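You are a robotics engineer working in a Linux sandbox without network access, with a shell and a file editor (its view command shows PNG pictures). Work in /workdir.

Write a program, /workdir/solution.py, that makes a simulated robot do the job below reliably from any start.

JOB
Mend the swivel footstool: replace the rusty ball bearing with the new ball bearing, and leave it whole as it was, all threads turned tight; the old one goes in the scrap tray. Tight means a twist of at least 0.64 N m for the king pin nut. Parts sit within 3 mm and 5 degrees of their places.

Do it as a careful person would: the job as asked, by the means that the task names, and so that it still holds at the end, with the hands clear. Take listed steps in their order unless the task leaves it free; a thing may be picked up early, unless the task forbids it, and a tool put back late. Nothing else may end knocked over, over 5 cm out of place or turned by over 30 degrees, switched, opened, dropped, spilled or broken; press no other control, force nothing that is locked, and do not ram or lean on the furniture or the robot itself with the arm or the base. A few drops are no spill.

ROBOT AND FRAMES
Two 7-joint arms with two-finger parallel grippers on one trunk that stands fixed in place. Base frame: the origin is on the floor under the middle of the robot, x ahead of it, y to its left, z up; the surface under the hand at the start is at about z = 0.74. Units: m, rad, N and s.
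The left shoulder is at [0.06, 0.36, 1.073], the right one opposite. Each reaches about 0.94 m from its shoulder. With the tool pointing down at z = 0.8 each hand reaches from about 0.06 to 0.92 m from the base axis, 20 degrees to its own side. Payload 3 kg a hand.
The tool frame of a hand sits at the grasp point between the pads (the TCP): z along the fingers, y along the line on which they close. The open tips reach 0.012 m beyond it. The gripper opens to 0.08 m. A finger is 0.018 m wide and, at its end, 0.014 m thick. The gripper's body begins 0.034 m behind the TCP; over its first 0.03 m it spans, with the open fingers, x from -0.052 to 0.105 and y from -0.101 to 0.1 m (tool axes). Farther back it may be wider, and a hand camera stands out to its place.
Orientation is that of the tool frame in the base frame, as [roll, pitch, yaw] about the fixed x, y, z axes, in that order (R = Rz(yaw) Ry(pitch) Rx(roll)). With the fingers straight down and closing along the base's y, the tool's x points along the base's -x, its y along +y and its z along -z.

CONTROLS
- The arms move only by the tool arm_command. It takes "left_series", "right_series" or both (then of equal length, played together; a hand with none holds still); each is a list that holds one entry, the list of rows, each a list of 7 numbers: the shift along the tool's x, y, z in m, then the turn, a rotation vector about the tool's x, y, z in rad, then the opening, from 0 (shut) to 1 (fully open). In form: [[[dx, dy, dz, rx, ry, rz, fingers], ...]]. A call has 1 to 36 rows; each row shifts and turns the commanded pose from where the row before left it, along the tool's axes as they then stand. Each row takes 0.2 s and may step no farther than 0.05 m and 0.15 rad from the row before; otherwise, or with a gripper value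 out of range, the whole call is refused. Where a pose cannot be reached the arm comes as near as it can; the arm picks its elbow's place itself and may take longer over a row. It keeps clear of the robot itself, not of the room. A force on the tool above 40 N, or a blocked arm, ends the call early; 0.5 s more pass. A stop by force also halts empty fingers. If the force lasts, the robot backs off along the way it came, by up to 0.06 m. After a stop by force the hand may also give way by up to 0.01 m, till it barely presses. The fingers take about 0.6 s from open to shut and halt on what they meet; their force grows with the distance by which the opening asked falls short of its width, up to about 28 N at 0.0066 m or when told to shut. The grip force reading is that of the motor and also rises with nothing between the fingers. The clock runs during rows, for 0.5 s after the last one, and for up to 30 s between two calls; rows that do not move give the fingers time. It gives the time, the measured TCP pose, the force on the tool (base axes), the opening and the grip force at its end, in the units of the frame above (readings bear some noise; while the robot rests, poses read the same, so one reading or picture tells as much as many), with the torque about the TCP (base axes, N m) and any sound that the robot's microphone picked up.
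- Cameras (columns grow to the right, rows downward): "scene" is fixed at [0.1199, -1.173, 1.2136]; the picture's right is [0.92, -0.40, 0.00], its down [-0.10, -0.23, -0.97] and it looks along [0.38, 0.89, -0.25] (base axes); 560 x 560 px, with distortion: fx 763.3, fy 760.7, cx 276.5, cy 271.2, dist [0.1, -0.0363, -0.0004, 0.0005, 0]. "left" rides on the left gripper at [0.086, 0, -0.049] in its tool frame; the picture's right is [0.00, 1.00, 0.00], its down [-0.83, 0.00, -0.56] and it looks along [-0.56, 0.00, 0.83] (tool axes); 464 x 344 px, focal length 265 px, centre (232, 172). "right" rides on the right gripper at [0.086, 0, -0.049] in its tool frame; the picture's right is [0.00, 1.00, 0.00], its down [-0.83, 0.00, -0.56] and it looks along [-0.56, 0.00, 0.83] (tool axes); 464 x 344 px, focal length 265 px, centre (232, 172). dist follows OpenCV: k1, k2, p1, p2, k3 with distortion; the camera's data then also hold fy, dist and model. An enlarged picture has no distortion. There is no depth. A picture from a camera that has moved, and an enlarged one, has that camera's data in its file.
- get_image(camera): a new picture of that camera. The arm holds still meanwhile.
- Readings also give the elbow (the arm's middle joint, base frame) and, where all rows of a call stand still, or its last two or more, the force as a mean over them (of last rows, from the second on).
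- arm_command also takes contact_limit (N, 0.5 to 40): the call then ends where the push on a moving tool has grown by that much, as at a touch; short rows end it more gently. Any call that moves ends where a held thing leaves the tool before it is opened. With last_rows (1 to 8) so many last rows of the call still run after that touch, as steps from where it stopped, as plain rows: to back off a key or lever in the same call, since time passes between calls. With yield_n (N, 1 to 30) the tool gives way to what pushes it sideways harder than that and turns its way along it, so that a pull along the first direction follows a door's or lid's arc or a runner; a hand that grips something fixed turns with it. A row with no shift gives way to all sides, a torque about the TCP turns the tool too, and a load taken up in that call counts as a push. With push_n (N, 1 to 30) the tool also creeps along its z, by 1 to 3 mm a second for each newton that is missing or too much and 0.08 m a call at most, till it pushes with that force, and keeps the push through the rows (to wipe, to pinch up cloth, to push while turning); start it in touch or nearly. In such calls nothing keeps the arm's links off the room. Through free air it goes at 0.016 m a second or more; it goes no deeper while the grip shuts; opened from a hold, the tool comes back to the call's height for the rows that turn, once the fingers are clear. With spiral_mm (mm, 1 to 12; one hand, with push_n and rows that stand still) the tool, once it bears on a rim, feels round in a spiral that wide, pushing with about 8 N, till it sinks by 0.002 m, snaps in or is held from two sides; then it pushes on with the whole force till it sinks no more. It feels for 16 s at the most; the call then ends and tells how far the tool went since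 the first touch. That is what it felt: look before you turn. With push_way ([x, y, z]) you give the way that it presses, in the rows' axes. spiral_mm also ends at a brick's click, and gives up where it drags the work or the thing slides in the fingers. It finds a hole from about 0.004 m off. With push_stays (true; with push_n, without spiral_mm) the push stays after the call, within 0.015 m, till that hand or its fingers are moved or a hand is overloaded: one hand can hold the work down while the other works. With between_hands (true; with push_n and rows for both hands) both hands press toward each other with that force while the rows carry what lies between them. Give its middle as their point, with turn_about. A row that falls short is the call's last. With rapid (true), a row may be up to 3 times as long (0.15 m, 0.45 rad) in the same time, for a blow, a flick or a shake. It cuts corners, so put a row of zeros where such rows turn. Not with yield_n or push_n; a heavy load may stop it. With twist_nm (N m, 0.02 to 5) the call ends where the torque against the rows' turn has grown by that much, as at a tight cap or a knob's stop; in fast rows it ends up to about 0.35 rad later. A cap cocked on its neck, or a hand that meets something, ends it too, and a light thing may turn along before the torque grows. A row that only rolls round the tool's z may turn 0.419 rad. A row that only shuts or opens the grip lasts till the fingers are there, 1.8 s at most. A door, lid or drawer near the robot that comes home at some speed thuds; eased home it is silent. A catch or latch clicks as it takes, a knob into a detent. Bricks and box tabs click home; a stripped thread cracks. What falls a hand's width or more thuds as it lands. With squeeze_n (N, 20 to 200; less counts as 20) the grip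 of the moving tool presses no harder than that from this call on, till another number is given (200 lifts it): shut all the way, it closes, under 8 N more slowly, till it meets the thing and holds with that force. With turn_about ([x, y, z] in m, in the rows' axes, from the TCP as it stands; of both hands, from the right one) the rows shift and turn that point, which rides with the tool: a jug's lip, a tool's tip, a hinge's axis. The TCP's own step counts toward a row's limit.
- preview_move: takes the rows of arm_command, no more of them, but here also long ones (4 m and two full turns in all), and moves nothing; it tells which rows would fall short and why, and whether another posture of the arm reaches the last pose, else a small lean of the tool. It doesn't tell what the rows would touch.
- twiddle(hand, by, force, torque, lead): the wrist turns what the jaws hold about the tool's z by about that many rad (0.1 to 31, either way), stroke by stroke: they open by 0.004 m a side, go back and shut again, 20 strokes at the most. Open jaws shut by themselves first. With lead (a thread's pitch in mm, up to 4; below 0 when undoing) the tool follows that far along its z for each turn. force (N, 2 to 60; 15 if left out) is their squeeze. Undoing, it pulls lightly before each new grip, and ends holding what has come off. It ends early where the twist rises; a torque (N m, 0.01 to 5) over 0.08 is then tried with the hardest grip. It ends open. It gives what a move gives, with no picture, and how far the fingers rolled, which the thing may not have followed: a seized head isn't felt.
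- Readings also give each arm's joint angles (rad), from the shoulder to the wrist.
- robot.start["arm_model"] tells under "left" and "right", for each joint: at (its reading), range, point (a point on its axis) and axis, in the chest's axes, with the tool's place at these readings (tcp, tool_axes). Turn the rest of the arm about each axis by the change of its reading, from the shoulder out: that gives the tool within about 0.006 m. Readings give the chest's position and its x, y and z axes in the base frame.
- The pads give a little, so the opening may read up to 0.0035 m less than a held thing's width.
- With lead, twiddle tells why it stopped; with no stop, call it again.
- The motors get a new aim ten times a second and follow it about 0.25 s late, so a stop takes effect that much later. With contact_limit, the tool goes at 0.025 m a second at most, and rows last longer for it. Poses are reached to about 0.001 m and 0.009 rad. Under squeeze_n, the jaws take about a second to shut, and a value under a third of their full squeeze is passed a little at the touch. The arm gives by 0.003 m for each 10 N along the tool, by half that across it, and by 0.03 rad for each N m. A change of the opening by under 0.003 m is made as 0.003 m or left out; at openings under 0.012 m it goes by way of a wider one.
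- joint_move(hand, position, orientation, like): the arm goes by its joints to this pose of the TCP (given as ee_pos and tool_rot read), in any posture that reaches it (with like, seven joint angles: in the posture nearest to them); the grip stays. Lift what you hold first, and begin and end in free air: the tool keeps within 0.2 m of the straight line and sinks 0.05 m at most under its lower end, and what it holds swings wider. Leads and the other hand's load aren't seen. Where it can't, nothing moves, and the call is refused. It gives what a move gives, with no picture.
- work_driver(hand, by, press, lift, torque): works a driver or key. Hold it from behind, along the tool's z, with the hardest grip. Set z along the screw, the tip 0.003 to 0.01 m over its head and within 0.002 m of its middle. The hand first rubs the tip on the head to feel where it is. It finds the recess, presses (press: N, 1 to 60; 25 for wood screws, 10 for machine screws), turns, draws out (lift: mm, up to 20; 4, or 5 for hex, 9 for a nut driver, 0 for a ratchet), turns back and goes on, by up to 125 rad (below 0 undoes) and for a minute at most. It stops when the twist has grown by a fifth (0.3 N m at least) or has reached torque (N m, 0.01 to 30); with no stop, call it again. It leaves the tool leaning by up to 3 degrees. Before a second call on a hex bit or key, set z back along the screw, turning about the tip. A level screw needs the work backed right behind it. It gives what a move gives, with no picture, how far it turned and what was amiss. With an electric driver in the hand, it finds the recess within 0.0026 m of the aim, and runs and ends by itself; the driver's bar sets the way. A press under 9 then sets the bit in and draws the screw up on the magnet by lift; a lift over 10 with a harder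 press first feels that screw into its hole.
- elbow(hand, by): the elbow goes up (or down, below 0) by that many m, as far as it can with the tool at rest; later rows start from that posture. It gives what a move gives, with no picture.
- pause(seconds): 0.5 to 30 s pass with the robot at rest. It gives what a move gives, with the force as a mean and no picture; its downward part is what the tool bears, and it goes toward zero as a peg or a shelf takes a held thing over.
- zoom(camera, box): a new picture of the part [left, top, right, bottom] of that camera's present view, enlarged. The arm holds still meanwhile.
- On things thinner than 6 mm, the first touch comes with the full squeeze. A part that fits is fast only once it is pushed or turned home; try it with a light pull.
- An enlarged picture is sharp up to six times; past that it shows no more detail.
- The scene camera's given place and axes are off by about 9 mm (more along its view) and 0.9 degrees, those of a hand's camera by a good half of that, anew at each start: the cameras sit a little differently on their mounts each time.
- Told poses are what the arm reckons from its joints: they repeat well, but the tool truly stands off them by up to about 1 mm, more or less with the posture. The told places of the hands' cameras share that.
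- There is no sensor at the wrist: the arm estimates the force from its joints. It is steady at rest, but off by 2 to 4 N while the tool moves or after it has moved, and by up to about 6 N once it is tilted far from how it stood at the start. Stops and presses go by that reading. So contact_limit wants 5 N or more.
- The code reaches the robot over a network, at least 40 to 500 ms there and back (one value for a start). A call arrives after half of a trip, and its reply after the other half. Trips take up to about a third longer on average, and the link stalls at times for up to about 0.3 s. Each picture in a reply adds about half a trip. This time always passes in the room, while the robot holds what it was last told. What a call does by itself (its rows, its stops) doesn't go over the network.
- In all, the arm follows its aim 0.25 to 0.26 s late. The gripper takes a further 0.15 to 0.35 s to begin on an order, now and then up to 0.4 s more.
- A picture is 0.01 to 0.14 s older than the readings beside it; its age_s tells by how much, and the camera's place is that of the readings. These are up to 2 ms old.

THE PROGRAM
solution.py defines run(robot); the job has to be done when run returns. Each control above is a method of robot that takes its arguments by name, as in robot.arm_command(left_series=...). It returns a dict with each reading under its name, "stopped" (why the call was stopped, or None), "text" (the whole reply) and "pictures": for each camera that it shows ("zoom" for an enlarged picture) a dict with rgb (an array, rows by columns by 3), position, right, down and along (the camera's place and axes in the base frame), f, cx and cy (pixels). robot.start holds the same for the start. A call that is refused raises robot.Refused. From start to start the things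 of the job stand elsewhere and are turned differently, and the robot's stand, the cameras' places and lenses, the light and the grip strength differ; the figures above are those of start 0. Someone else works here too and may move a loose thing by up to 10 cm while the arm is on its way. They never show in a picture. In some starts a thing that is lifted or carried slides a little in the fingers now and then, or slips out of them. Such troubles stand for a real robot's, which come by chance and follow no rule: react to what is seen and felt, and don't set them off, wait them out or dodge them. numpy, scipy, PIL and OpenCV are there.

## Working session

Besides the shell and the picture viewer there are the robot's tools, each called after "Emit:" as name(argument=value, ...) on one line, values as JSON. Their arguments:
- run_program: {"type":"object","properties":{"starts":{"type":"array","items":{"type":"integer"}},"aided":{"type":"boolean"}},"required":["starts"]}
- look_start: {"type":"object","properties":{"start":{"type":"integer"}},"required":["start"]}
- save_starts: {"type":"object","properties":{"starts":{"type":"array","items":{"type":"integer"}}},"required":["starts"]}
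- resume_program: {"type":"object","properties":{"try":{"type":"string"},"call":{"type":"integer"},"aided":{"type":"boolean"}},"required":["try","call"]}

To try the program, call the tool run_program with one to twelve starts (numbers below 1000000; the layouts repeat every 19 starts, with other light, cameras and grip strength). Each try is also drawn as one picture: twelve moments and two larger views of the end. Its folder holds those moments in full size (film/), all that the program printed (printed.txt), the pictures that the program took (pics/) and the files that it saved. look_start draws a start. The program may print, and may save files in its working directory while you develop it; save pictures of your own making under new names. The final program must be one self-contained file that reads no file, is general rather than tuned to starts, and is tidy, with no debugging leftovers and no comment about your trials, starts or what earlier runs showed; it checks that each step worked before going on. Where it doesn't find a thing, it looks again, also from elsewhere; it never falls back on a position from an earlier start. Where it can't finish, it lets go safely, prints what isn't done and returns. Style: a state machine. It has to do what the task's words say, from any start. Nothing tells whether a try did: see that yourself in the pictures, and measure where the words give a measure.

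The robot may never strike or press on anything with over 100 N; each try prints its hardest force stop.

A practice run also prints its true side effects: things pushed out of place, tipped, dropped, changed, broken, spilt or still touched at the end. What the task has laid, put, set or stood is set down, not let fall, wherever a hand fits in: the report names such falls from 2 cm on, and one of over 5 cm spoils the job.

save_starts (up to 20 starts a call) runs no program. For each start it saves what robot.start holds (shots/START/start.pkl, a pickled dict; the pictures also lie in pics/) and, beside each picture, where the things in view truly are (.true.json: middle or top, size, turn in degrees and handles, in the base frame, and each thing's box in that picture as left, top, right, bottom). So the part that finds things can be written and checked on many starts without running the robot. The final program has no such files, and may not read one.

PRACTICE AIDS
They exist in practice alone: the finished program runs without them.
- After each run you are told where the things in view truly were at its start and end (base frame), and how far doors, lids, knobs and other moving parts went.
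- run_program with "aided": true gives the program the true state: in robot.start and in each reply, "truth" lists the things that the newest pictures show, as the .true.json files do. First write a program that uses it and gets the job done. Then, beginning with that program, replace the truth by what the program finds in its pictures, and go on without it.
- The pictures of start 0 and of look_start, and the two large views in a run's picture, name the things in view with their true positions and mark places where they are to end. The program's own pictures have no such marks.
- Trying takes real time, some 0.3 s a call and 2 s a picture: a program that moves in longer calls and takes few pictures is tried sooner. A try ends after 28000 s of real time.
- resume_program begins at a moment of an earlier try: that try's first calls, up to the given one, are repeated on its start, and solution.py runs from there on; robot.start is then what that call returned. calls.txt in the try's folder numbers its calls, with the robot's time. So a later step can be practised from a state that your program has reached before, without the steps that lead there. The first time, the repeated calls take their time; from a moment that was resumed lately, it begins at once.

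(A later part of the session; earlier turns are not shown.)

```bash
cd /workdir && sed -n 331,640p src/p6_job.py; cat dev/dbg.py; cat dev/ed.py; cat resume.sh
```

```text
    def fit_seat(self):
        """Lowers the seat's pegs into the cross, and swivels it back to how it stood."""
        arm, seat = self.left, self.seat
        if self.is_seated(seat) and arm.load is None:
            return self.swivel_seat
        if arm.load is None and not seat.on_stool:
            self.seat_yaw = self.base_yaw() + self.seat_on_base
            self.sight_cross()
        yaw = self.seat_yaw + wrap(yaw_of(self.cross.place) - self.seat_yaw, pi / 2)
        place = raised(self.cross.place, seat.seated - self.cross.seated)
        place = pose(*place[:2, 3], self.seat_of(seat)[2, 3], yaw)
        self.fetch(arm, seat, [place, self.seat_of(seat, self.seat_yaw)])
        self.use(arm, raised(place @ inverse(arm.held), 0.04))
        self.check_grip(arm)
        try:
            self.lower_into_place(place, 0.012)
        except Lost:
            raise
        except Setback:
            self.put_aside(arm)
            raise
        seat.place, seat.on_stool = level(arm.pose @ arm.held), True
        return self.swivel_seat

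    def swivel_seat(self):
        arm, seat = self.left, self.seat
        turned = self.seat_of(seat, self.seat_yaw)
        if arm.load or abs(wrap(yaw_of(seat.place) - self.seat_yaw)) > radians(2.5):
            self.fetch(arm, seat, [turned], lift=False)
            turn = turned @ inverse(self.seat_of(seat, yaw_of(seat.place)))
            arm.go(turn @ arm.aim)
            self.release(arm)
            self.confirm(arm, seat)
            return self.fit_seat
        return self.finish

    def finish(self):
        for arm in self.arms:
            self.park(arm)
        print("The footstool is mended.")
        return None

    # ---- the spanner

    def steadying_pose(self):
        """Where the right hand's fingertips rest on the cross."""
        arm, cross = self.right, self.cross.place
        toward = bearing_to(cross[:3, 3], arm.shoulder)
        way = toward + wrap(yaw_of(cross) - toward, pi / 2)
        point = transform(pose(*cross[:3, 3], way), (PRESS_RADIUS, 0, 0.015))
        hands = [self.over(arm, point, 0.0) @ pose(pitch=-radians(lean)) for lean in (38, 45, 52)]
        return next((hand for hand in hands if arm.stretch(hand) < 0.69), hands[-1])

    def spanner_hand(self, side, swing=0.0, back=0.0, up=0.0):
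        """The hand's pose with the jaw on one of the nut's six sides, swung round it, drawn back or lifted."""
        jaw = self.nut.place @ pose(z=up, yaw=pi / 6 + side * pi / 3 + swing) @ pose(-back)
        return jaw @ pose(yaw=-JAW_TURN) @ pose(pitch=radians(1.5)) @ inverse(self.left.held)

    def plan_stroke(self, swing):
        """The side of the nut to work from, and how much of the swing the arms allow from there.

        A stroke is best when it is long enough, and pushes the stool along the steadied arm of the cross.
        """
        arm, nut = self.left, self.nut.place[:3, 3]
        steadied = bearing_to(nut, self.steadying_pose()[:3, 3])

        def handle(side, angle):
            return wrap(bearing_to(nut, self.spanner_hand(side, angle)[:3, 3]) - steadied - pi)

        def possible(side, angle):
            return -radians(65) < handle(side, angle) < radians(82) and all(
                arm.reaches(self.spanner_hand(side, angle, back), 0.71, 0.06) for back in (0.0, 0.024))

        strokes = []
        for side in range(6):
            angles = list(takewhile(lambda angle: possible(side, angle), np.linspace(0, swing, 21)))
            if len(angles) > 5:
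                strokes.append((min(len(angles), 14), abs(handle(side, angles[5])), side, angles[-1]))
        log("strokes", [(s[0], round(math.degrees(handle(s[2], 0))), round(math.degrees(s[3]))) for s in strokes])  #dbg
        if not strokes:
            raise Stuck("the spanner cannot be brought to the nut")
        return max(strokes)[2:]

    def sight_nut(self):
        return self.sight_axis(self.nut, self.nut.place[2, 3] - self.stool[2, 3], LYING)

    def ready_spanner(self, swing):
        """Brings the spanner's jaw over the nut; gives the side to work from and the swing that it allows."""
        arm = self.left
        if arm.load is None:
            self.sight_cross()
        self.fetch(arm, self.spanner)
        _checkpoint(self)  #dbg
        self.use(arm, self.spanner_hand(self.plan_stroke(swing)[0], up=0.03))
        if not self.check_grip(arm) or tilt_of(arm.held) > radians(12):
            self.put_aside(arm)
            raise Setback("the spanner sits badly in the fingers")
        self.sight_nut()
        return self.plan_stroke(swing)

    def seat_jaw(self, side):
        """Slides the jaw onto the nut, weaving a little so that its tips find the flats."""
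        arm = self.left
        self.travel(arm, self.spanner_hand(side, 0, 0.024, 0.015))
        self.check_grip(arm)
        arm.settle(self.spanner_hand(side, 0, 0.024, 0.004), 0.001)
        arm.settle(self.spanner_hand(side, 0, 0.022), 0.0005)
        ahead = (self.spanner_hand(side) - self.spanner_hand(side, 0, 1.0))[:3, 3]
        across = np.cross([0, 0, 1], ahead)

        def missing():
            return (self.spanner_hand(side) - arm.pose)[:3, 3] @ ahead

        for sway in (0.0012, 0.002, 0.0025):
            start, rest = arm.aim, missing() - 0.011
            arm.play([pose(*(ahead * rest * k / 20 + across * sway * math.sin(k * pi / 2))) @ start
                      for k in range(1, 21)], contact_limit=10.0)
            log("weave %.1f" % (1000 * missing()), arm.force)  #dbg
            if missing() < 0.0135:
                break
            arm.settle(self.spanner_hand(side, 0, 0.021), 0.0005)
        for _ in range(2):
            if missing() > 0.0015:
                arm.feel(ahead * (missing() - 0.0003), 8.0)
        log("jaw in %.1f" % (1000 * missing()), arm.force)  #dbg

    def jaw_on_nut(self):
        """Tells whether the picture shows the nut well inside the jaw, and square with it."""
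        arm = self.left
        held = self.sight_load(arm)
        if held is None:
            return False
        jaw = inverse(self.sight_nut()) @ arm.pose @ held @ pose(yaw=JAW_TURN)
        log("jaw offset", 1000 * jaw[:3, 3], "turn %.1f" % math.degrees(wrap(yaw_of(jaw) - pi / 6, pi / 3)))  #dbg
        return (np.linalg.norm(jaw[:2, 3]) < 0.0035 and abs(jaw[2, 3]) < 0.005
                and abs(wrap(yaw_of(jaw) - pi / 6, pi / 3)) < radians(8))

    def draw_jaw(self):
        arm = self.left
        jaw = level(arm.pose @ arm.held) @ pose(yaw=JAW_TURN)
        arm.go(pose(*(-0.008 * jaw[:3, 0])) @ raised(arm.aim, 0.002), 0.003)
        arm.go(raised(arm.aim, 0.03), 0.005)

    def steady_stool(self, swing):
        """Presses on the cross with the right hand, down and against the push that the spanner will give."""
        arm, hand = self.right, self.steadying_pose()
        arm.opening = 0.005
        self.travel(arm, pose(*(-0.08 * level(hand)[:3, 0])) @ raised(hand, 0.07))
        arm.go(raised(hand, 0.008))
        for _ in range(2):
            touched = arm.feel_to(hand[2, 3] - 0.008)
            if arm.pose[2, 3] < hand[2, 3] + 0.003:
                break
        log("steady", touched, fmt(arm.pose), fmt(hand), arm.stretch(hand))  #dbg
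        if not touched:
            raise Setback("the right hand missed the cross")
        axis = self.nut.place[:3, 3]
        outward = pose(yaw=bearing_to(axis, hand[:3, 3]))[:3, 0]
        push = pose(yaw=bearing_to(axis, self.left.pose[:3, 3]) + math.copysign(pi / 2, swing) + swing / 4)[:3, 0]
        wanted = np.r_[arm.force[:2], PRESS] + 9.0 * (push @ outward) * outward
        for _ in range(3):
            lack = wanted - arm.force
            arm.go(pose(*(-(lack @ outward) * outward / 3000 - [0, 0, lack[2] / 1700])) @ arm.aim, 0.002)
            log("press", arm.force, wanted, fmt(arm.pose), fmt(arm.aim))  #dbg

    def leave_stool(self):
        arm = self.right
        if self.stool is not None and distance(arm.pose, self.stool) < 0.12 and tilt_of(arm.pose) > radians(30):
            arm.go(raised(arm.pose, 0.01), 0.004)
            arm.go(pose(*(-0.08 * level(arm.aim)[:3, 0])) @ raised(arm.aim, 0.06))

    def swing_spanner(self, swing, limit):
        """Swings the spanner round the nut and eases off again; gives the twist at the stroke's end.

        The stroke ends early where the twist reaches the limit, or the shank prises the fingers apart.
        """
        arm, axis = self.left, pose(*self.nut.place[:3, 3])
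        start, way = arm.aim, np.sign(swing)
        arm.play([start] * 2)
        force, torque, width = arm.force, arm.torque, arm.width
        twists, angle = [0.0], 0.0
        widths = []  #dbg
        while angle < abs(swing) and np.mean(twists[-2:]) < limit and arm.width < width + 0.003:
            angle = min(abs(swing), angle + (0.03 if twists[-1] > limit - 0.4 else 0.06))
            if arm.play([axis @ pose(yaw=way * angle) @ inverse(axis) @ start]):
                raise Setback("the spanner's stroke was stopped")
            moment = arm.torque - torque + np.cross(arm.pose[:3, 3] - axis[:3, 3], arm.force - force)
            twists.append(-way * moment[2])
            widths.append(1000 * (arm.width - width))  #dbg
        log("twists", np.array(twists), "to %.1f°" % math.degrees(angle), "right", self.right.force, "widths", np.array(widths))  #dbg
        eased = axis @ pose(yaw=-way * 0.025 * max(twists[-1], 0.5)) @ inverse(axis) @ arm.pose
        arm.go(eased @ pose(yaw=-way * (arm.width - width) / self.spanner.width), 0.003)
        log("eased", arm.width, arm.force - force, arm.torque - torque)  #dbg
        return np.mean(twists[-2:])

    def work_spanner(self, swing, limit):
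        """One stroke of the spanner on the steadied stool; gives the twist at its end."""
        side, allowed = self.ready_spanner(swing)
        try:
            self.seat_jaw(side)
            if not self.jaw_on_nut():
                raise Setback("the jaw did not go onto the nut")
            self.steady_stool(swing)
            twist = self.swing_spanner(allowed, limit)
            if not self.jaw_on_nut():
                raise Setback("the jaw came off the nut")
        finally:
            self.leave_stool()
            if self.left.load:
                self.draw_jaw()
        return twist

    # ---- the nut between the fingers

    def twiddle(self, turn, **options):
        arm = self.left
        reply = self.robot.twiddle(hand=arm.side, by=turn, lead=math.copysign(PITCH * 1000, turn), force=20, **options)
        arm.take_reply(reply)
        arm.aim, arm.opening = arm.pose, arm.width
        log("twiddle", turn, fmt(arm.pose), arm.width, arm.squeeze, reply["stopped"], reply.get("fingers rolled"), reply.get("strokes"))  #dbg
        return reply["stopped"]

    def nut_height(self, expected):
        """Measures how far the nut stands over its seat on the king pin."""
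        arm, nut = self.left, self.nut
        arm.opening = nut.width + 0.012
        self.use(arm, self.over_pin(0.045))
        return self.sight_axis(nut, expected, LYING, np.arange(-0.004, 0.0041, 0.002))[2, 3] - self.stool[2, 3]

    def fingers_round_nut(self, deeper):
        """Lowers the open fingers round the nut, deeper if there is room; gives its height over its seat."""
        arm, nut = self.left, self.nut
        height = self.nut_height(nut.place[2, 3] - self.stool[2, 3])
        hand = raised(arm.gripping(*self.plan_grip(arm, nut)), -np.clip(height, 0.0, deeper))
        arm.settle(raised(hand, 0.013))
        self.lower_fingers(arm, nut, hand)
        return height

    # ---- states: when things go wrong

    def count_setback(self, reason, weight=1.0):
        log("SETBACK", reason)  #dbg
        self.setbacks += weight
        if self.setbacks > 12:
            raise Stuck(reason)

    def recover(self):
        """Takes empty hands clear, finds what has gone missing, and goes back to the interrupted state."""
        self.leave_stool()
        for arm in self.arms:
            if not arm.load and arm.pose[2, 3] < 0.93:
                arm.set_fingers(max(arm.opening, arm.width + 0.012))
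                arm.go(raised(arm.aim, 0.03), 0.008)
        for thing in self.things:
            if thing.place is None and thing.last_seen is not None and all(arm.load is not thing for arm in self.arms):
                if not self.lies_on_stool(thing):
                    self.search(thing)
                    if thing.on_stool and self.stool is not None:
                        self.follow_stool(thing.place)
        return self.interrupted

    def lies_on_stool(self, thing):
        """Looks whether a part that went missing over the stool has come to rest on it."""
        if self.stool is None or thing.seated is None or distance(thing.last_seen, self.stool) > 0.05:
            return False
        arm = self.left
        if not arm.load:
            arm.opening = arm.FULL_OPENING
        self.use(arm, self.over_pin(thing.seated + thing.standoff + 0.04))
        found = self.sight(arm, thing, self.seat_of(thing), 0.012, None, ROUGHLY, None, (0.0, 0.004, 0.008, 0.012))
        if found and distance(found.place, self.stool) < 0.015:
            thing.place, thing.on_stool = level(found.place), True
        return thing.place is not None

    def give_up(self, reason):
        """Lays down what is in hand, takes the hands clear and tells what is not done."""
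        for arm in self.arms:
            for step in (self.put_aside, self.park):
                try:
                    if arm.load or step == self.park:
                        step(arm)
                except (Setback, Stuck, self.robot.Refused):
                    pass
        steps = {"the rusty bearing is not in the tray": self.is_scrapped(),
                 "the new bearing is not in the stool": self.new.on_stool,
                 "the nut is not tightened": self.nut_tight,
                 "the seat is not back on": self.nut_tight and self.seat.on_stool}
        print(f"Stopped, since {reason}. Not done:", "; ".join(text for text, done in steps.items() if not done))


def run(robot):
    job = Job(robot)
    DBG.job = job  #dbg
    state = job.survey
    state = _resume(job, state)  #dbg
    try:
        while state:
            _state(job, state)  #dbg
            try:
                state = state()
            except (Setback, robot.Refused) as setback:
                job.count_setback(setback)
                if state != job.recover:
                    job.interrupted, state = state, job.recover
    except Stuck as reason:
        log("STUCK", reason)  #dbg
        job.give_up(reason)
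np.set_printoptions(precision=2, suppress=True, linewidth=200)
import pickle as _pk, time as _tm
class _D:
    def __init__(s): s.reply={}; s.n=0; s.truth=[]; s.f=open('log.txt','w'); s.meta=[]; s.t0=_tm.time()
    def picture(s,reply,arm):
        s.n+=1; s.truth=reply.get('truth',[])
        p=[v for v in reply['pictures'].values()][0]
        s.meta.append(dict(n=s.n,side=arm.side,width=arm.width,mount=arm.camera.mount.copy(),on_hand=arm.camera.on_hand,position=np.array(p['position']),f=p['f'],truth=s.truth))
        _pk.dump(s.meta,open('meta.pkl','wb'))
    def true(s,name):
        return ' '.join('TRUE(%s %s° tilt %s)'%(' '.join('%.0f'%(1000*c) for c in t['centre']),t['yaw'],t['tilt']) for t in s.truth if t['name']==_NAMES.get(name) and 'centre' in t)
_NAMES={'seat':'round wooden seat','nut':'king pin nut','cross':'seat cross','ring':'bearing ring','rusty bearing':'rusty ball bearing','new bearing':'new ball bearing','spanner':'spanner','tray':'scrap tray','base':'footstool base','king pin':'footstool base'}
DBG=_D()
def log(*a): print('%6.1f p%d'%(DBG.reply.get('time',0),DBG.n),*a,file=DBG.f,flush=True)
def fmt(T): return 'None' if T is None else '(%.1f %.1f %.1f|%.1f° t%.1f)'%(*(T[:3,3]*1000),math.degrees(yaw_of(T)),math.degrees(tilt_of(T)))
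import faulthandler as _fh, traceback as _tb, resource as _rs
_fh.enable(DBG.f)
RESUME=None; STOP_AT=None; CALL0=0
_STATIC={'name','shape','height','cell','period','footprint','grips','width','standoff','seated','detail','robot','team','lookouts','things','arms','sweep','roll_sense'}
class _Proxy:
    def __init__(s,r): s._r=r; s.n=CALL0; s.start=r.start; s.Refused=r.Refused
    def __getattr__(s,k):
        f=getattr(s._r,k)
        def g(**kw):
            s.n+=1
            return f(**kw)
        return g
def _objs(job): return {**{'T'+t.name:t for t in job.things+[job.base]},**{'A'+a.side:a for a in job.arms},**{'C'+a.side:a.camera for a in job.arms},'table':job.table,'job':job}
def _state(job,state,stop=True):
    DBG.state=state
    log('STATE',state.__name__,'call',job.robot.n,'real %.0f'%(_tm.time()-DBG.t0),'rss %d'%(_rs.getrusage(0).ru_maxrss/1000))
    objs=_objs(job); it=job.interrupted; job.interrupted=it and it.__name__; ids={id(o):k for k,o in objs.items()}
    class P(_pk.Pickler):
        def persistent_id(s,o): return ids.get(id(o))
    data={k:{a:v for a,v in o.__dict__.items() if (a not in _STATIC or (a=='width' and k[0]=='A')) and not (k=='table' and a=='points')} for k,o in objs.items()}
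    with open('state_%d.pkl'%job.robot.n,'wb') as f: P(f).dump((state.__name__,data))
    job.interrupted=it
    if stop and state.__name__==STOP_AT: raise _Done()
class _Done(Exception): pass
def _resume(job,state):
    if not RESUME: return state
    objs=_objs(job)
    class U(_pk.Unpickler):
        def persistent_load(s,k): return objs[k]
    name,data=U(open(RESUME,'rb')).load()
    for k,d in data.items(): objs[k].__dict__.update(d)
    job.interrupted=job.interrupted and getattr(job,job.interrupted)
    for a in job.arms: a.read(DBG.now)
    return getattr(job,name)
_run=run
def run(robot):
    robot=_Proxy(robot); DBG.now=robot.start
    if RESUME: robot.start=_pk.load(open(RESUME.rsplit('/',1)[0]+'/start.pkl','rb'))
    _pk.dump({k:v for k,v in robot.start.items()},open('start.pkl','wb'))
    try: _run(robot)
    except _Done: pass
    except BaseException:
        log(_tb.format_exc()); raise
    log('END real %.0f'%(_tm.time()-DBG.t0))
def _checkpoint(job): _state(job,DBG.state,False)
def sub(f,a,b):
    f='/workdir/src/'+{'0':'p0_head.py','1':'p1_shapes.py','2':'p2_vision.py','3':'p3_arm.py','4':'p4_table.py','5':'p5_bench.py','6':'p6_job.py'}[str(f)]
    s=open(f).read(); assert s.count(a)==1,(f,s.count(a),a); open(f,'w').write(s.replace(a,b))
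#!/bin/bash
# ./resume.sh run call [stop_state] [extra]
cd /workdir
d=$(ls -d /workdir/runs/$1*); echo "RESUME='$d/state_$2.pkl'; CALL0=$2; STOP_AT='$3'" > /tmp/res.py
[ -n "$4" ] && cat $4 >> /tmp/res.py
./build.sh /tmp/res.py
```

```bash
cd /workdir && ls runs | tail -20 && ls runs/032_start22 | head -30 && cat runs/032_start22/log.txt | cut -c1-220 | head -220
```

```text
027_start3
028_start14
028_start3
028_start5
029_start3
030_start5
031_start5
032_start20
032_start21
032_start22
032_start23
032_start24
032_start25
032_start26
032_start27
032_start29
032_start34
032_start36
032_start37
033_start26
calls.txt
film
film.png
log.txt
meta.pkl
pics
printed.txt
solution.py
start.pkl
state_0.pkl
state_142.pkl
state_185.pkl
state_217.pkl
state_227.pkl
state_244.pkl
state_263.pkl
state_282.pkl
state_290.pkl
state_33.pkl
state_335.pkl
state_358.pkl
state_383.pkl
state_407.pkl
state_432.pkl
state_443.pkl
state_456.pkl
state_465.pkl
state_47.pkl
state_475.pkl
state_512.pkl
   0.0 p0 STATE survey call 0 real 0 rss 90
  14.7 p6 sight right spanner (560.8 -112.4 739.4|-109.0° t1.6) q0.95 off [-3.8  0.6 -7. ] TRUE(587 -25 745 -109.0° tilt 1)
  14.7 p8 sight right new bearing (718.8 12.5 741.5|-0.0° t0.2) q0.97 off [ 2.   2.3 -7.5] TRUE(717 13 745 -103.0° tilt 0)
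  14.7 p8 tint new bearing 0.11 -0.46
  14.7 p10 sight right tray (712.5 -140.1 759.6|87.2° t0.3) q0.85 off [10.8  0.6 -5.4] TRUE(711 -140 752 -92.0° tilt 0)
  35.0 p16 sight left seat (611.0 284.3 912.4|172.2° t0.7) q0.88 off [-0.3 -0.1  3.4] TRUE(606 281 886 -8.0° tilt 0)
  35.0 p16 STATE study_seat call 33 real 50 rss 128
  37.6 p17 seat ways [('(609.7 284.2 914.8|172.3° t0.2)', 0.72), ('(609.9 284.1 914.7|-7.8° t0.2)', 1.0)]
  38.9 p18 sight left seat (609.8 284.3 914.7|-7.8° t0.1) q0.99 off [-0.   0.1  5.7] TRUE(606 281 886 -8.0° tilt 0)
  41.7 p19 sight left seat (612.4 278.0 908.7|-7.8° t0.6) q0.99 off [ 2.9 -6.6 -0.4] TRUE(606 281 886 -8.0° tilt 0)
  45.0 p20 sight left seat (606.0 278.9 909.1|-7.8° t0.2) q1.00 off [-0.  -0.1  0.1] TRUE(606 281 886 -8.0° tilt 0)
  47.4 p21 sight left seat (605.9 278.6 908.7|-7.7° t0.3) q1.00 off [-0.1 -0.4 -0.4] TRUE(606 281 886 -8.0° tilt 0)
  51.4 p22 sight left seat (606.0 278.9 909.3|-7.8° t0.3) q1.00 off [0.1 0.1 0.2] TRUE(606 281 886 -8.0° tilt 0)
  54.4 p23 sight left seat (605.9 279.1 909.2|-7.4° t0.1) q1.00 off [-0.1  0.1  0.1] TRUE(606 281 886 -8.0° tilt 0)
  54.4 p23 calibrated left [-6.37 -3.75  2.97  8.58  3.02 -3.8 ] (606.0 279.0 909.1|-7.5° t0.1) [0.99, 0.98, 1.0, 1.0, 1.0, 0.97]
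  54.4 p23 STATE lift_seat call 47 real 76 rss 128
  58.9 p24 sight left seat (605.8 278.9 909.2|-7.5° t0.3) q0.99 off [-0.1 -0.1  0.1] TRUE(606 281 886 -8.0° tilt 0)
  65.2 p24 lowered False -0.2
  67.0 p24 closed on seat 0.03 37.1 (0.6 -0.3 8.2|0.1° t0.1) [ 1.   2.2 -0.5]
  77.8 p25 grip seat (-0.1 -1.4 8.1|0.3° t0.1) q0.63 slide [-0.7 -1.  -0.1] -0.1° w 0.03 TRUE(549 575 802 24.0° tilt 0)
  82.2 p25 set down seat True 0.4 (550.7 574.9 786.0|23.8° t0.0)
  86.3 p26 sight left seat (550.9 573.8 786.2|23.8° t0.2) q1.00 off [-0.9 -0.8  0.2] TRUE(551 576 763 24.0° tilt 0)
  86.3 p26 STATE study_nut call 65 real 147 rss 128
  90.4 p27 sight left base (606.3 278.3 767.9|-7.8° t0.5) q0.56 off [ 0.3 -0.6 -2.1] TRUE(606 281 812 -8.0° tilt 0)
  92.4 p28 sight left nut (606.8 279.1 883.2|52.5° t0.1) q0.97 off [ 0.8  0.1 -0.9] TRUE(606 281 880 -8.0° tilt 0)
  95.7 p28 nut felt at 0.885 seen at 0.8832085395047659
  98.2 p29 sight left nut (606.7 279.2 883.2|52.5° t0.1) q0.94 off [-0.1  0.1 -1.8] TRUE(606 281 880 -8.0° tilt 0)
 101.6 p30 sight left nut (606.0 278.3 884.9|52.5° t0.2) q1.00 off [-0.7 -0.9 -0.1] TRUE(606 281 880 -8.0° tilt 0)
 104.9 p31 sight left nut (606.2 279.1 884.9|52.6° t0.1) q0.99 off [ 0.2  0.  -0. ] TRUE(606 281 880 -8.0° tilt 0)
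 106.7 p32 sight left nut (606.7 279.5 884.9|52.6° t0.2) q0.99 off [ 0.6  0.4 -0.1] TRUE(606 281 880 -8.0° tilt 0)
 110.1 p33 sight left nut (606.0 278.9 883.6|52.4° t0.1) q0.92 off [-0.1 -0.2 -1.4] TRUE(606 281 880 -8.0° tilt 0)
 113.5 p34 sight left nut (606.5 279.1 884.4|52.4° t0.1) q0.98 off [ 0.4  0.  -0.6] TRUE(606 281 880 -8.0° tilt 0)
 116.1 p35 sight left nut (606.3 279.7 884.3|52.3° t0.1) q1.00 off [ 0.2  0.6 -0.7] TRUE(606 281 880 -8.0° tilt 0)
 116.1 p35 calibrated left [-6.38 -2.85  2.07  9.89  4.39  0.34] (606.2 279.1 885.0|52.3° t0.0) [0.88, 0.91, 0.98, 0.99, 0.92, 0.98, 1.0]
 116.1 p35 STATE loosen_nut call 87 real 202 rss 128
 120.8 p36 sight left cross (606.3 278.3 876.2|-40.6° t0.3) q0.89 off [ 0.1 -0.8  0.2] TRUE(607 280 871 -41.0° tilt 0)
 125.2 p37 sight left spanner (557.7 -114.3 747.7|-109.1° t0.2) q0.92 off [-3.1 -1.9  1.3] TRUE(587 -25 745 -109.0° tilt 1)
 130.1 p37 lowered True -2.2
 132.7 p37 closed on spanner 0.0182 36.7 (-65.6 -3.6 -6.1|-180.0° t0.2) [ 0.1 -0.9  0.1]
 134.8 p37 STATE loosen_nut call 98 real 233 rss 128
 134.8 p37 strokes [(14, -40, 45), (14, 20, 45)]
 141.4 p38 grip spanner (-63.5 -4.2 -5.3|179.8° t1.4) q0.95 slide [ 2.  -1.   2.3] -1.2° w 0.0182 TRUE(642 366 915 -113.0° tilt 2)
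 141.4 p39 sight left nut (606.3 279.2 884.4|52.4° t0.0) q1.00 off [ 0.1  0.1 -0.6] TRUE(606 281 880 -8.0° tilt 0)
 141.4 p39 strokes [(14, -39, 45), (14, 21, 45)]
 142.7 p40 grip spanner (-63.6 -4.3 -5.3|179.7° t2.3) q0.97 slide [-0.2 -0.2  0.9] -0.8° w 0.0182 TRUE(644 389 896 -113.0° tilt 1)
 151.6 p40 weave 10.4 [ 2.1 -0.5 -0.5]
 154.7 p40 jaw in 2.7 [ 2.4  7.8 -2. ]
 154.7 p41 grip spanner (-63.7 -4.9 -4.4|-179.8° t1.8) q0.97 slide [-0.1  0.   0.4] 0.6° w 0.0182 TRUE(640 368 879 -112.0° tilt 1)
 154.7 p42 sight left nut (606.5 278.9 884.9|52.3° t0.1) q1.00 off [ 0.2 -0.2  0.5] TRUE(606 281 880 -8.0° tilt 0)
 154.7 p42 jaw offset [2.82 0.59 0.29] turn 0.6
 162.7 p42 steady True (554.3 218.7 889.8|49.5° t38.1) (554.4 218.2 891.2|49.5° t38.0) 0.5687016465549196
 165.3 p42 press [-8.1 -7.3 25.4] [-4.45 -3.38 32.  ] (555.0 218.5 887.8|49.5° t38.7) (555.4 219.9 872.9|49.5° t38.1)
 166.7 p42 press [-6.8 -5.5 30.9] [-4.45 -3.38 32.  ] (555.0 218.4 887.5|49.4° t39.1) (554.2 218.6 869.0|49.5° t38.1)
 167.7 p42 press [-4.3 -2.7 31.6] [-4.45 -3.38 32.  ] (555.0 218.4 887.5|49.4° t39.3) (553.5 217.8 868.3|49.5° t38.1)
 182.6 p42 twists [0.   0.32 1.23 1.48 1.28 1.02 0.93 0.6  0.52 0.28 0.1  0.2  0.21 0.01 0.11] to 45.0° right [-3.  -3.4 31. ] widths [0.  0.4 0.4 0.4 0.4 0.4 0.  0.  0.  0.  0.  0.  0.  0. ]
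 183.6 p42 eased 0.0182 [-1.5 -1.1 -4.2] [0.2  0.04 0.  ]
 183.6 p43 grip spanner (-63.1 -4.5 -0.7|-179.9° t3.8) q1.00 slide [ 0.7  0.2 -2.2] 6.1° w 0.0182 TRUE(570 366 877 -68.0° tilt 4)
 183.6 p44 sight left nut (605.8 278.4 884.9|35.3° t0.4) q0.99 off [-0.7 -0.5 -0.1] TRUE(606 280 880 35.0° tilt 1)
 183.6 p44 jaw offset [2.28 2.7  3.77] turn 2.2
 191.4 p44 SETBACK the jaw came off the nut
 191.4 p44 STATE recover call 142 real 416 rss 128
 191.4 p44 STATE loosen_nut call 142 real 416 rss 128
 191.4 p44 STATE loosen_nut call 142 real 416 rss 128
 191.4 p44 strokes [(14, -56, 45), (14, 4, 45)]
 202.4 p45 grip spanner (-62.9 -4.6 0.7|179.7° t3.9) q1.00 slide [ 0.9 -0.2 -0.9] 6.2° w 0.0182 TRUE(696 265 906 170.0° tilt 6)
 202.4 p46 sight left nut (605.9 278.0 884.8|35.3° t0.1) q0.99 off [ 0.2 -0.4 -0. ] TRUE(606 281 880 35.0° tilt 0)
 202.4 p46 strokes [(14, -56, 45), (14, 4, 45)]
 203.9 p47 grip spanner (-62.9 -4.6 0.8|179.7° t5.2) q1.00 slide [-0.   0.  -1.3] 1.3° w 0.0182 TRUE(721 268 896 170.0° tilt 1)
 210.7 p47 weave 11.9 [ 0.6  1.9 -1.1]
 212.9 p47 jaw in 0.9 [ 2.6  0.3 -0.9]
 212.9 p48 grip spanner (-62.7 -4.5 1.5|179.7° t5.9) q1.00 slide [ 0.2  0.2 -0. ] 0.7° w 0.0182 TRUE(698 266 882 170.0° tilt 1)
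 212.9 p49 sight left nut (605.8 278.3 885.3|35.8° t0.2) q0.91 off [-0.1  0.2  0.5] TRUE(606 280 880 36.0° tilt 0)
 212.9 p49 jaw offset [ 0.99 -0.6  -0.16] turn -0.5
 220.9 p49 steady True (555.5 217.4 889.6|49.4° t38.0) (553.8 217.5 891.2|49.5° t38.0) 0.5678204534004686
 223.5 p49 press [-1.7 -3.5 27.3] [ 4.09  5.47 32.  ] (554.7 216.8 887.0|49.3° t39.0) (554.1 215.8 872.5|49.4° t38.0)
 224.8 p49 press [ 5.5  4.6 29.9] [ 4.09  5.47 32.  ] (554.5 216.7 886.9|49.3° t39.5) (551.8 213.1 869.8|49.4° t38.0)
 225.8 p49 press [ 5.6  4.2 31.6] [ 4.09  5.47 32.  ] (554.3 216.8 886.9|49.3° t39.6) (551.9 213.2 868.5|49.4° t38.0)
 240.7 p49 twists [ 0.    0.14  0.07  0.   -0.03  0.03  0.12 -0.03  0.21  0.89  1.    0.14  0.2   0.09  0.1 ] to 45.0° right [ 4.7 -0.4 32.2] widths [0. 0. 0. 0. 0. 0. 0. 0. 0. 0. 0. 0. 0. 0.]
 241.7 p49 eased 0.0182 [ 1.3  2.6 -1.4] [-0.01 -0.12 -0.12]
 241.7 p50 grip spanner (-63.0 -3.7 1.9|179.3° t6.0) q0.99 slide [-0.1  0.5  0.3] 0.8° w 0.0182 TRUE(680 334 883 -146.0° tilt 1)
 241.7 p51 sight left nut (603.0 279.7 885.3|16.1° t0.7) q0.95 off [-2.8  1.4 -0. ] TRUE(603 282 880 76.0° tilt 1)
 241.7 p51 jaw offset [2.52 1.09 1.37] turn 2.8
 249.4 p51 STATE unscrew_nut call 185 real 587 rss 128
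 260.4 p52 grip spanner (-63.0 -4.4 2.0|179.9° t6.6) q0.99 slide [-0.2  0.5 -0.3] 1.4° w 0.0182 TRUE(816 490 779 161.0° tilt 2)
 266.9 p52 set down spanner True 3.1 (729.1 516.3 746.4|160.6° t0.0)
 270.9 p53 sight left spanner (730.2 515.6 745.4|161.1° t0.7) q0.94 off [ 1.  -0.4 -1. ] TRUE(816 490 745 162.0° tilt 1)
 275.4 p54 sight left nut (603.8 279.6 884.7|16.8° t0.1) q0.97 off [ 0.7 -0.1 -0.6] TRUE(603 282 880 77.0° tilt 0)
 284.7 p54 lowered False 0.1
 322.2 p54 twiddle -8.0 (602.9 281.1 892.6|85.0° t0.6) 0.0274 0.1 None -7.994 4
 329.1 p55 sight left nut (603.7 279.6 886.6|55.0° t0.1) q0.96 off [-0.   0.  -0.1] TRUE(603 282 882 175.0° tilt 0)
 329.1 p55 STATE unscrew_nut call 217 real 721 rss 128
 330.3 p56 sight left nut (603.7 279.6 886.5|-5.0° t0.1) q0.97 off [-0. -0. -0.] TRUE(603 282 882 175.0° tilt 0)
 335.3 p56 lowered False -0.0
 399.2 p56 twiddle -16.0 (602.9 281.5 894.0|125.4° t0.6) 0.0266 0.1 None -15.359 6
 407.1 p57 sight left nut (603.6 279.7 890.0|35.3° t0.1) q0.96 off [-0.1  0.1  1.5] TRUE(603 282 886 -25.0° tilt 0)
 407.1 p57 STATE unscrew_nut call 227 real 866 rss 128
 408.4 p58 sight left nut (603.7 279.7 889.9|35.3° t0.1) q0.97 off [ 0.1 -0.  -0.1] TRUE(603 282 886 -25.0° tilt 0)
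 412.9 p58 lowered False -0.2
 461.2 p58 left STOP it has come off its thread and is still held (603.3 281.6 899.3|124.6° t0.4) [ 0.5 -2.2 -0.3]
 461.2 p58 twiddle -16.0 (603.3 281.6 899.3|124.6° t0.4) 0.0167 18.6 it has come off its thread and is still held -11.519 5
 470.2 p59 grip nut (1.0 -1.3 -0.8|-30.0° t0.3) q1.00 slide [1.1 0.  4.2] 0.1° w 0.0163 TRUE(399 364 787 151.0° tilt 1)
 476.1 p59 set down nut True 3.2 (400.0 363.6 748.2|-29.2° t0.0)
 480.1 p60 sight left nut (399.7 363.1 748.3|-29.2° t0.3) q1.00 off [-0.8 -0.7  0.1] TRUE(399 365 744 151.0° tilt 0)
 480.1 p60 STATE strip_pin call 244 real 1013 rss 128
 485.7 p61 sight left cross (602.2 280.3 876.4|-35.2° t0.2) q0.90 off [-1.5  0.5  0.2] TRUE(603 282 871 -35.0° tilt 0)
 491.1 p61 lowered False -0.2
 493.1 p61 closed on cross 0.0513 36.7 (0.0 -1.1 -4.8|-45.1° t0.2) [ 0.4 -2.4 -0.8]
 501.8 p62 grip cross (0.7 -1.4 -5.4|-44.9° t0.3) q0.77 slide [ 0.7 -0.3 -0.6] 0.0° w 0.0509 TRUE(386 141 782 -79.0° tilt 0)
 505.9 p62 set down cross True 1.0 (384.4 139.1 748.0|-79.2° t0.0)
 510.4 p63 sight left cross (385.2 139.4 749.2|-79.5° t0.1) q0.94 off [1.3 0.5 1.2] TRUE(385 141 744 -79.0° tilt 0)
 510.4 p63 STATE strip_pin call 263 real 1054 rss 128
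 515.5 p64 sight left ring (602.5 280.7 868.3|-10.5° t0.2) q0.90 off [-1.1  0.9  1.2] TRUE(603 283 862 -11.0° tilt 0)
 515.5 p64 tint ring 0.07 -0.10
 521.0 p64 lowered False -0.5
 522.5 p64 closed on ring 0.0555 36.5 (-0.6 -1.5 -3.7|-0.1° t0.1) [-1.1 -0.2  2.1]
 531.2 p65 grip ring (-0.5 -1.5 -3.6|-0.1° t0.2) q1.00 slide [ 0.2 -0.   0.2] 0.1° w 0.0555 TRUE(520 51 784 -34.0° tilt 0)
 535.0 p65 set down ring True 1.3 (518.7 49.1 749.0|-34.1° t0.0)
 538.9 p66 sight left ring (519.9 49.1 750.5|-33.8° t0.2) q0.90 off [ 0.4 -0.   1.5] TRUE(520 51 744 -34.0° tilt 0)
 538.9 p66 tint ring 0.07 -0.11
 538.9 p66 STATE strip_pin call 282 real 1088 rss 128
 543.5 p67 sight left rusty bearing (603.0 280.7 858.1|-10.5° t0.1) q0.83 off [-0.7  1.   1. ] TRUE(603 283 853 -8.0° tilt 0)
 543.5 p67 tint rusty bearing 0.49 -0.35
 548.0 p67 lowered False 0.7
 549.6 p67 closed on rusty bearing 0.0494 37.0 (0.2 -1.2 -4.9|-0.1° t0.2) [-0.7 -2.5  0.5]
 553.6 p67 STATE scrap_bearing call 290 real 1103 rss 128
 559.8 p68 grip rusty bearing (-0.0 -1.5 -4.8|-0.1° t0.2) q0.99 slide [-0.2 -0.3  0.1] 0.2° w 0.0494 TRUE(431 -39 784 -45.0° tilt 0)
 563.3 p68 set down rusty bearing True 1.0 (429.2 -40.9 749.0|-47.3° t0.0)
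 567.0 p69 sight left rusty bearing (430.3 -41.6 749.8|-47.3° t0.2) q0.99 off [ 0.9 -0.8  0.8] TRUE(431 -40 745 -45.0° tilt 0)
 567.0 p69 tint rusty bearing 0.53 -0.38
 575.9 p70 sight right rusty bearing (435.7 -37.0 743.0|-47.3° t0.2) q1.00 off [ 5.4  4.6 -6.7] TRUE(431 -40 745 -45.0° tilt 0)
 575.9 p70 tint rusty bearing 0.53 -0.37
 578.3 p71 sight right rusty bearing (437.0 -40.8 745.0|-57.8° t0.3) q1.00 off [ 2.4 -2.9 -4.7] TRUE(431 -40 745 -45.0° tilt 0)
 578.3 p71 tint rusty bearing 0.55 -0.39
 581.2 p72 sight right rusty bearing (431.9 -39.0 748.4|-52.7° t0.3) q0.99 off [-0.3  0.9 -1.3] TRUE(431 -40 745 -45.0° tilt 0)
 581.2 p72 tint rusty bearing 0.54 -0.36
 583.8 p73 sight right rusty bearing (431.6 -39.3 749.3|-52.5° t0.3) q0.99 off [-0.1  0.6 -0.4] TRUE(431 -40 745 -45.0° tilt 0)
 583.8 p73 tint rusty bearing 0.55 -0.38
 586.4 p74 sight right rusty bearing (431.6 -39.8 749.5|-53.0° t0.4) q1.00 off [ 0.  -0.1 -0.1] TRUE(431 -40 745 -45.0° tilt 0)
 586.4 p74 tint rusty bearing 0.56 -0.40
 589.8 p75 sight right rusty bearing (431.2 -39.8 749.0|-52.9° t0.3) q0.99 off [-0.3 -0.1 -0.6] TRUE(431 -40 745 -45.0° tilt 0)
 589.8 p75 tint rusty bearing 0.54 -0.38
 589.8 p75 calibrated right [-0.36 -2.25 -8.07 -5.51  1.34  3.78] (431.6 -39.8 749.6|-49.9° t0.0) [0.98, 1.0, 0.99, 0.99, 1.0, 1.0]
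 593.9 p76 sight right rusty bearing (432.2 -40.0 749.6|40.1° t0.2) q1.00 off [ 0.6 -0.2  0. ] TRUE(431 -40 745 -45.0° tilt 0)
 593.9 p76 tint rusty bearing 0.52 -0.36
 598.9 p76 lowered True -1.6
 602.0 p76 closed on rusty bearing 0.049 36.7 (0.2 0.1 -3.7|0.0° t0.2) [-0.1  0.   2.2]
 610.1 p77 sight right tray (712.1 -140.3 765.2|88.7° t0.4) q0.82 off [-0.4 -0.2  0.2] TRUE(711 -140 752 -92.0° tilt 0)
 611.7 p78 grip rusty bearing (-0.1 -0.8 -3.5|0.0° t0.3) q0.98 slide [-0.3 -0.9  0.2] 0.1° w 0.049 TRUE(711 -140 789 -87.0° tilt 0)
 615.2 p78 set down rusty bearing True 0.4 (712.1 -140.3 753.2|-1.3° t0.0)
 619.2 p79 sight right rusty bearing (712.9 -140.1 753.3|-1.3° t0.2) q1.00 off [-0.1  0.   0.1] TRUE(712 -139 749 -87.0° tilt 0)
 619.2 p79 tint rusty bearing 0.49 -0.23
 619.2 p79 STATE scrap_bearing call 335 real 1180 rss 128
 619.2 p79 STATE stack_pin call 335 real 1180 rss 128
 630.2 p80 sight left new bearing (715.8 10.7 750.6|-0.0° t0.3) q1.00 off [-3.  -1.8  1.6] TRUE(717 13 745 -103.0° tilt 0)
 630.2 p80 tint new bearing 0.38 -1.00
 636.3 p80 lowered True -2.1
 638.9 p80 closed on new bearing 0.0479 37.2 (0.1 -1.6 -2.8|-0.2° t0.1) [ 0.3 -1.1 -0.2]
 646.8 p81 grip new bearing (0.7 -1.5 -2.9|-0.2° t0.2) q1.00 slide [ 0.6  0.1 -0.1] 0.1° w 0.0479 TRUE(605 282 940 -112.0° tilt 0)
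 646.8 p82 sight left king pin (603.8 279.7 885.0|4.3° t0.0) q0.84 off [0.1 0.  0. ] TRUE(603 282 812 -6.0° tilt 0)
 654.3 p82 inserted True [-0.6  0.2  0.5] [-2.8 -1.5  0.9]
 658.2 p83 sight left new bearing (603.2 279.6 858.2|-8.6° t0.1) q0.82 off [ 0.  -0.3 -0.3] TRUE(604 282 853 -112.0° tilt 0)
 658.2 p83 tint new bearing 0.29 -0.92
 658.2 p83 STATE stack_pin call 358 real 1223 rss 128
 663.4 p84 sight left ring (519.7 48.6 750.9|-33.8° t0.1) q0.96 off [-0.2 -0.5  0.4] TRUE(520 51 744 -34.0° tilt 0)
 663.4 p84 tint ring 0.07 -0.11
 669.0 p84 lowered True -2.6
 671.8 p84 closed on ring 0.0555 37.2 (-0.3 -1.1 -2.6|-0.3° t0.2) [-1.7 -3.1  0.1]
 678.5 p85 grip ring (-0.8 -1.5 -2.9|-0.3° t0.3) q0.97 slide [-0.4 -0.4 -0.3] -0.0° w 0.0555 TRUE(604 282 938 -9.0° tilt 0)
 678.5 p86 sight left king pin (603.9 279.9 885.0|4.5° t0.0) q0.83 off [0.1 0.2 0. ] TRUE(603 282 812 -6.0° tilt 0)
 690.1 p86 inserted True [-0.5  0.2  0.5] [-1.5 -0.2  1.5]
 694.0 p87 sight left ring (603.6 280.0 868.7|-8.7° t0.2) q0.88 off [ 0.1 -0.1  0.1] TRUE(604 282 862 -9.0° tilt 0)
 694.0 p87 tint ring 0.06 -0.10
 694.0 p87 STATE stack_pin call 383 real 1261 rss 128
 701.3 p88 sight left cross (385.2 138.8 749.3|-79.4° t0.3) q0.92 off [ 0.  -0.6  0.1] TRUE(385 141 744 -79.0° tilt 0)
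 706.3 p88 lowered True -1.8
 708.9 p88 closed on cross 0.0517 37.4 (0.5 -1.6 -4.3|134.8° t0.2) [-1.8 -0.4  0.2]
 716.5 p89 grip cross (1.2 -1.3 -4.6|135.2° t0.6) q0.74 slide [ 0.7  0.2 -0.3] -0.0° w 0.0513 TRUE(605 279 939 -35.0° tilt 0)
 716.5 p90 sight left king pin (602.7 279.6 885.0|0.3° t0.0) q0.74 off [-1.2 -0.3  0. ] TRUE(603 282 812 -6.0° tilt 0)
 721.1 p90 inserted True [ 0.1 -0.1 17.4] [-1.3 -1.  -2.8]
 722.3 p90 inserted True [ 0.   0.  17.4] [-1.3 -1.4 -2.7]
 725.3 p90 left STOP stopped in row 3 (left hand): it sank and bears again, or is held from two sides; the commanded pose is now the measured one (603.3 279.9 888.2|-170.2° t0.8) [ 0.   0.2 -4.2]
 725.3 p90 spiral (603.3 279.9 888.2|-170.2° t0.8) stopped in row 3 (left hand): it sank and bears again, or is held from two sides; the commanded pose is now the measured one
 726.7 p90 inserted True [-1.   1.9  6.4] [-1.2  0.6 -6. ]
 728.5 p90 inserted True [-1.   2.   0.1] [-4.1  0.7 -1.5]
 732.7 p91 sight left cross (603.3 278.7 876.0|-35.1° t0.3) q0.88 off [ 1.5 -3.  -0. ] TRUE(603 281 871 -35.0° tilt 0)
 732.7 p91 STATE stack_pin call 407 real 1315 rss 128
 732.7 p91 STATE start_nut call 407 real 1315 rss 128
 739.7 p92 sight left nut (399.8 362.9 748.6|-29.2° t0.2) q0.94 off [ 0.1 -0.2  0.3] TRUE(399 365 744 151.0° tilt 0)
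 746.5 p92 lowered True -1.1
 749.1 p92 closed on nut 0.0163 36.9 (-0.3 -1.0 -4.9|-30.0° t0.3) [-1.1 -1.  -1. ]
 757.4 p93 grip nut (0.0 -1.3 -4.5|-29.9° t0.3) q0.93 slide [ 0.3 -0.3  0.5] -0.5° w 0.0163 TRUE(601 280 941 -114.0° tilt 0)
 757.4 p94 sight left king pin (602.5 280.7 885.0|-4.2° t0.0) q0.83 off [-0.2  1.   0. ] TRUE(603 282 812 -6.0° tilt 0)
 761.5 p94 nut on pin True [ 0.4 -0.2  0.3] [-1.  -0.1  0.1]
 761.5 p94 turning (602.9 280.5 893.5|66.5° t0.3)
 771.1 p94 turned (601.5 282.8 891.9|126.7° t0.4) [-5.7  2.8  1.1] [ 0.1  -0.14  0.15]
 773.4 p94 pulled (601.5 282.8 891.9|127.2° t0.4)
 777.2 p94 STATE run_nut_down call 432 real 1406 rss 128
 783.9 p95 sight left nut (602.3 279.4 891.8|7.3° t0.1) q0.98 off [-0.2 -1.3 -0.2] TRUE(602 282 887 -53.0° tilt 0)
 788.3 p95 lowered False -0.2
 840.9 p95 twiddle 16.0 (601.9 281.0 892.9|139.8° t0.3) 0.0277 0.0 None 16.005 6
 850.7 p96 sight left nut (602.5 279.4 887.9|50.4° t0.1) q0.94 off [ 0.3  0.1 -0.9] TRUE(602 282 883 110.0° tilt 0)
 850.7 p96 STATE run_nut_down call 443 real 1526 rss 128
 850.7 p97 sight left nut (602.6 279.4 887.9|50.4° t0.1) q0.93 off [ 0. -0. -0.] TRUE(602 282 883 110.0° tilt 0)
 859.7 p97 lowered False -0.2
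 910.5 p97 twiddle 14.139055137833381 (601.8 280.9 889.3|-70.2° t0.3) 0.0266 0.0 None 14.137 6
 916.6 p98 sight left nut (602.3 279.1 884.7|19.9° t0.1) q0.98 off [-0.2 -0.3 -0.3] TRUE(602 281 880 20.0° tilt 0)
 916.6 p98 STATE run_nut_down call 456 real 1643 rss 128
 916.6 p99 sight left nut (602.4 279.1 884.6|19.9° t0.1) q0.98 off [ 0.1  0.  -0.1] TRUE(602 281 880 20.0° tilt 0)
 921.0 p99 lowered False -0.7
 933.9 p99 left STOP the twist at the wrist rose to the torque asked for (603.2 279.7 888.6|-37.8° t0.1) [-0.8 -2.1  1.3]
 933.9 p99 twiddle 2.0 (603.2 279.7 888.6|-37.8° t0.1) 0.0266 0.1 the twist at the wrist rose to the torque asked for 0.384 2
 939.7 p100 sight left nut (602.4 279.2 884.4|53.2° t0.1) q0.93 off [-0.   0.  -0.6] TRUE(602 281 880 -7.0° tilt 0)
 939.7 p100 STATE tighten_nut call 465 real 1680 rss 128
 941.1 p101 sight left cross (601.9 278.7 876.1|-35.0° t0.3) q0.87 off [-0.5 -0.5  0.1] TRUE(602 281 871 -35.0° tilt 0)
 944.8 p102 sight left spanner (729.9 515.9 744.3|161.2° t0.2) q0.85 off [-0.2  0.4 -1.1] TRUE(816 490 745 162.0° tilt 1)
 949.5 p102 lowered True 1.3
 952.2 p102 closed on spanner 0.0179 37.1 (-66.8 -4.3 -9.3|-179.9° t0.1) [-0.4 -0.2 -1.3]
 954.4 p102 STATE tighten_nut call 475 real 1696 rss 128
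 954.4 p102 strokes [(9, -44, -20), (14, 16, -50)]
 960.4 p103 grip spanner (-67.4 -4.3 -5.3|180.0° t1.8) q0.93 slide [-0.4 -0.2  2.1] 1.6° w 0.0179 TRUE(635 365 917 -112.0° tilt 2)
```

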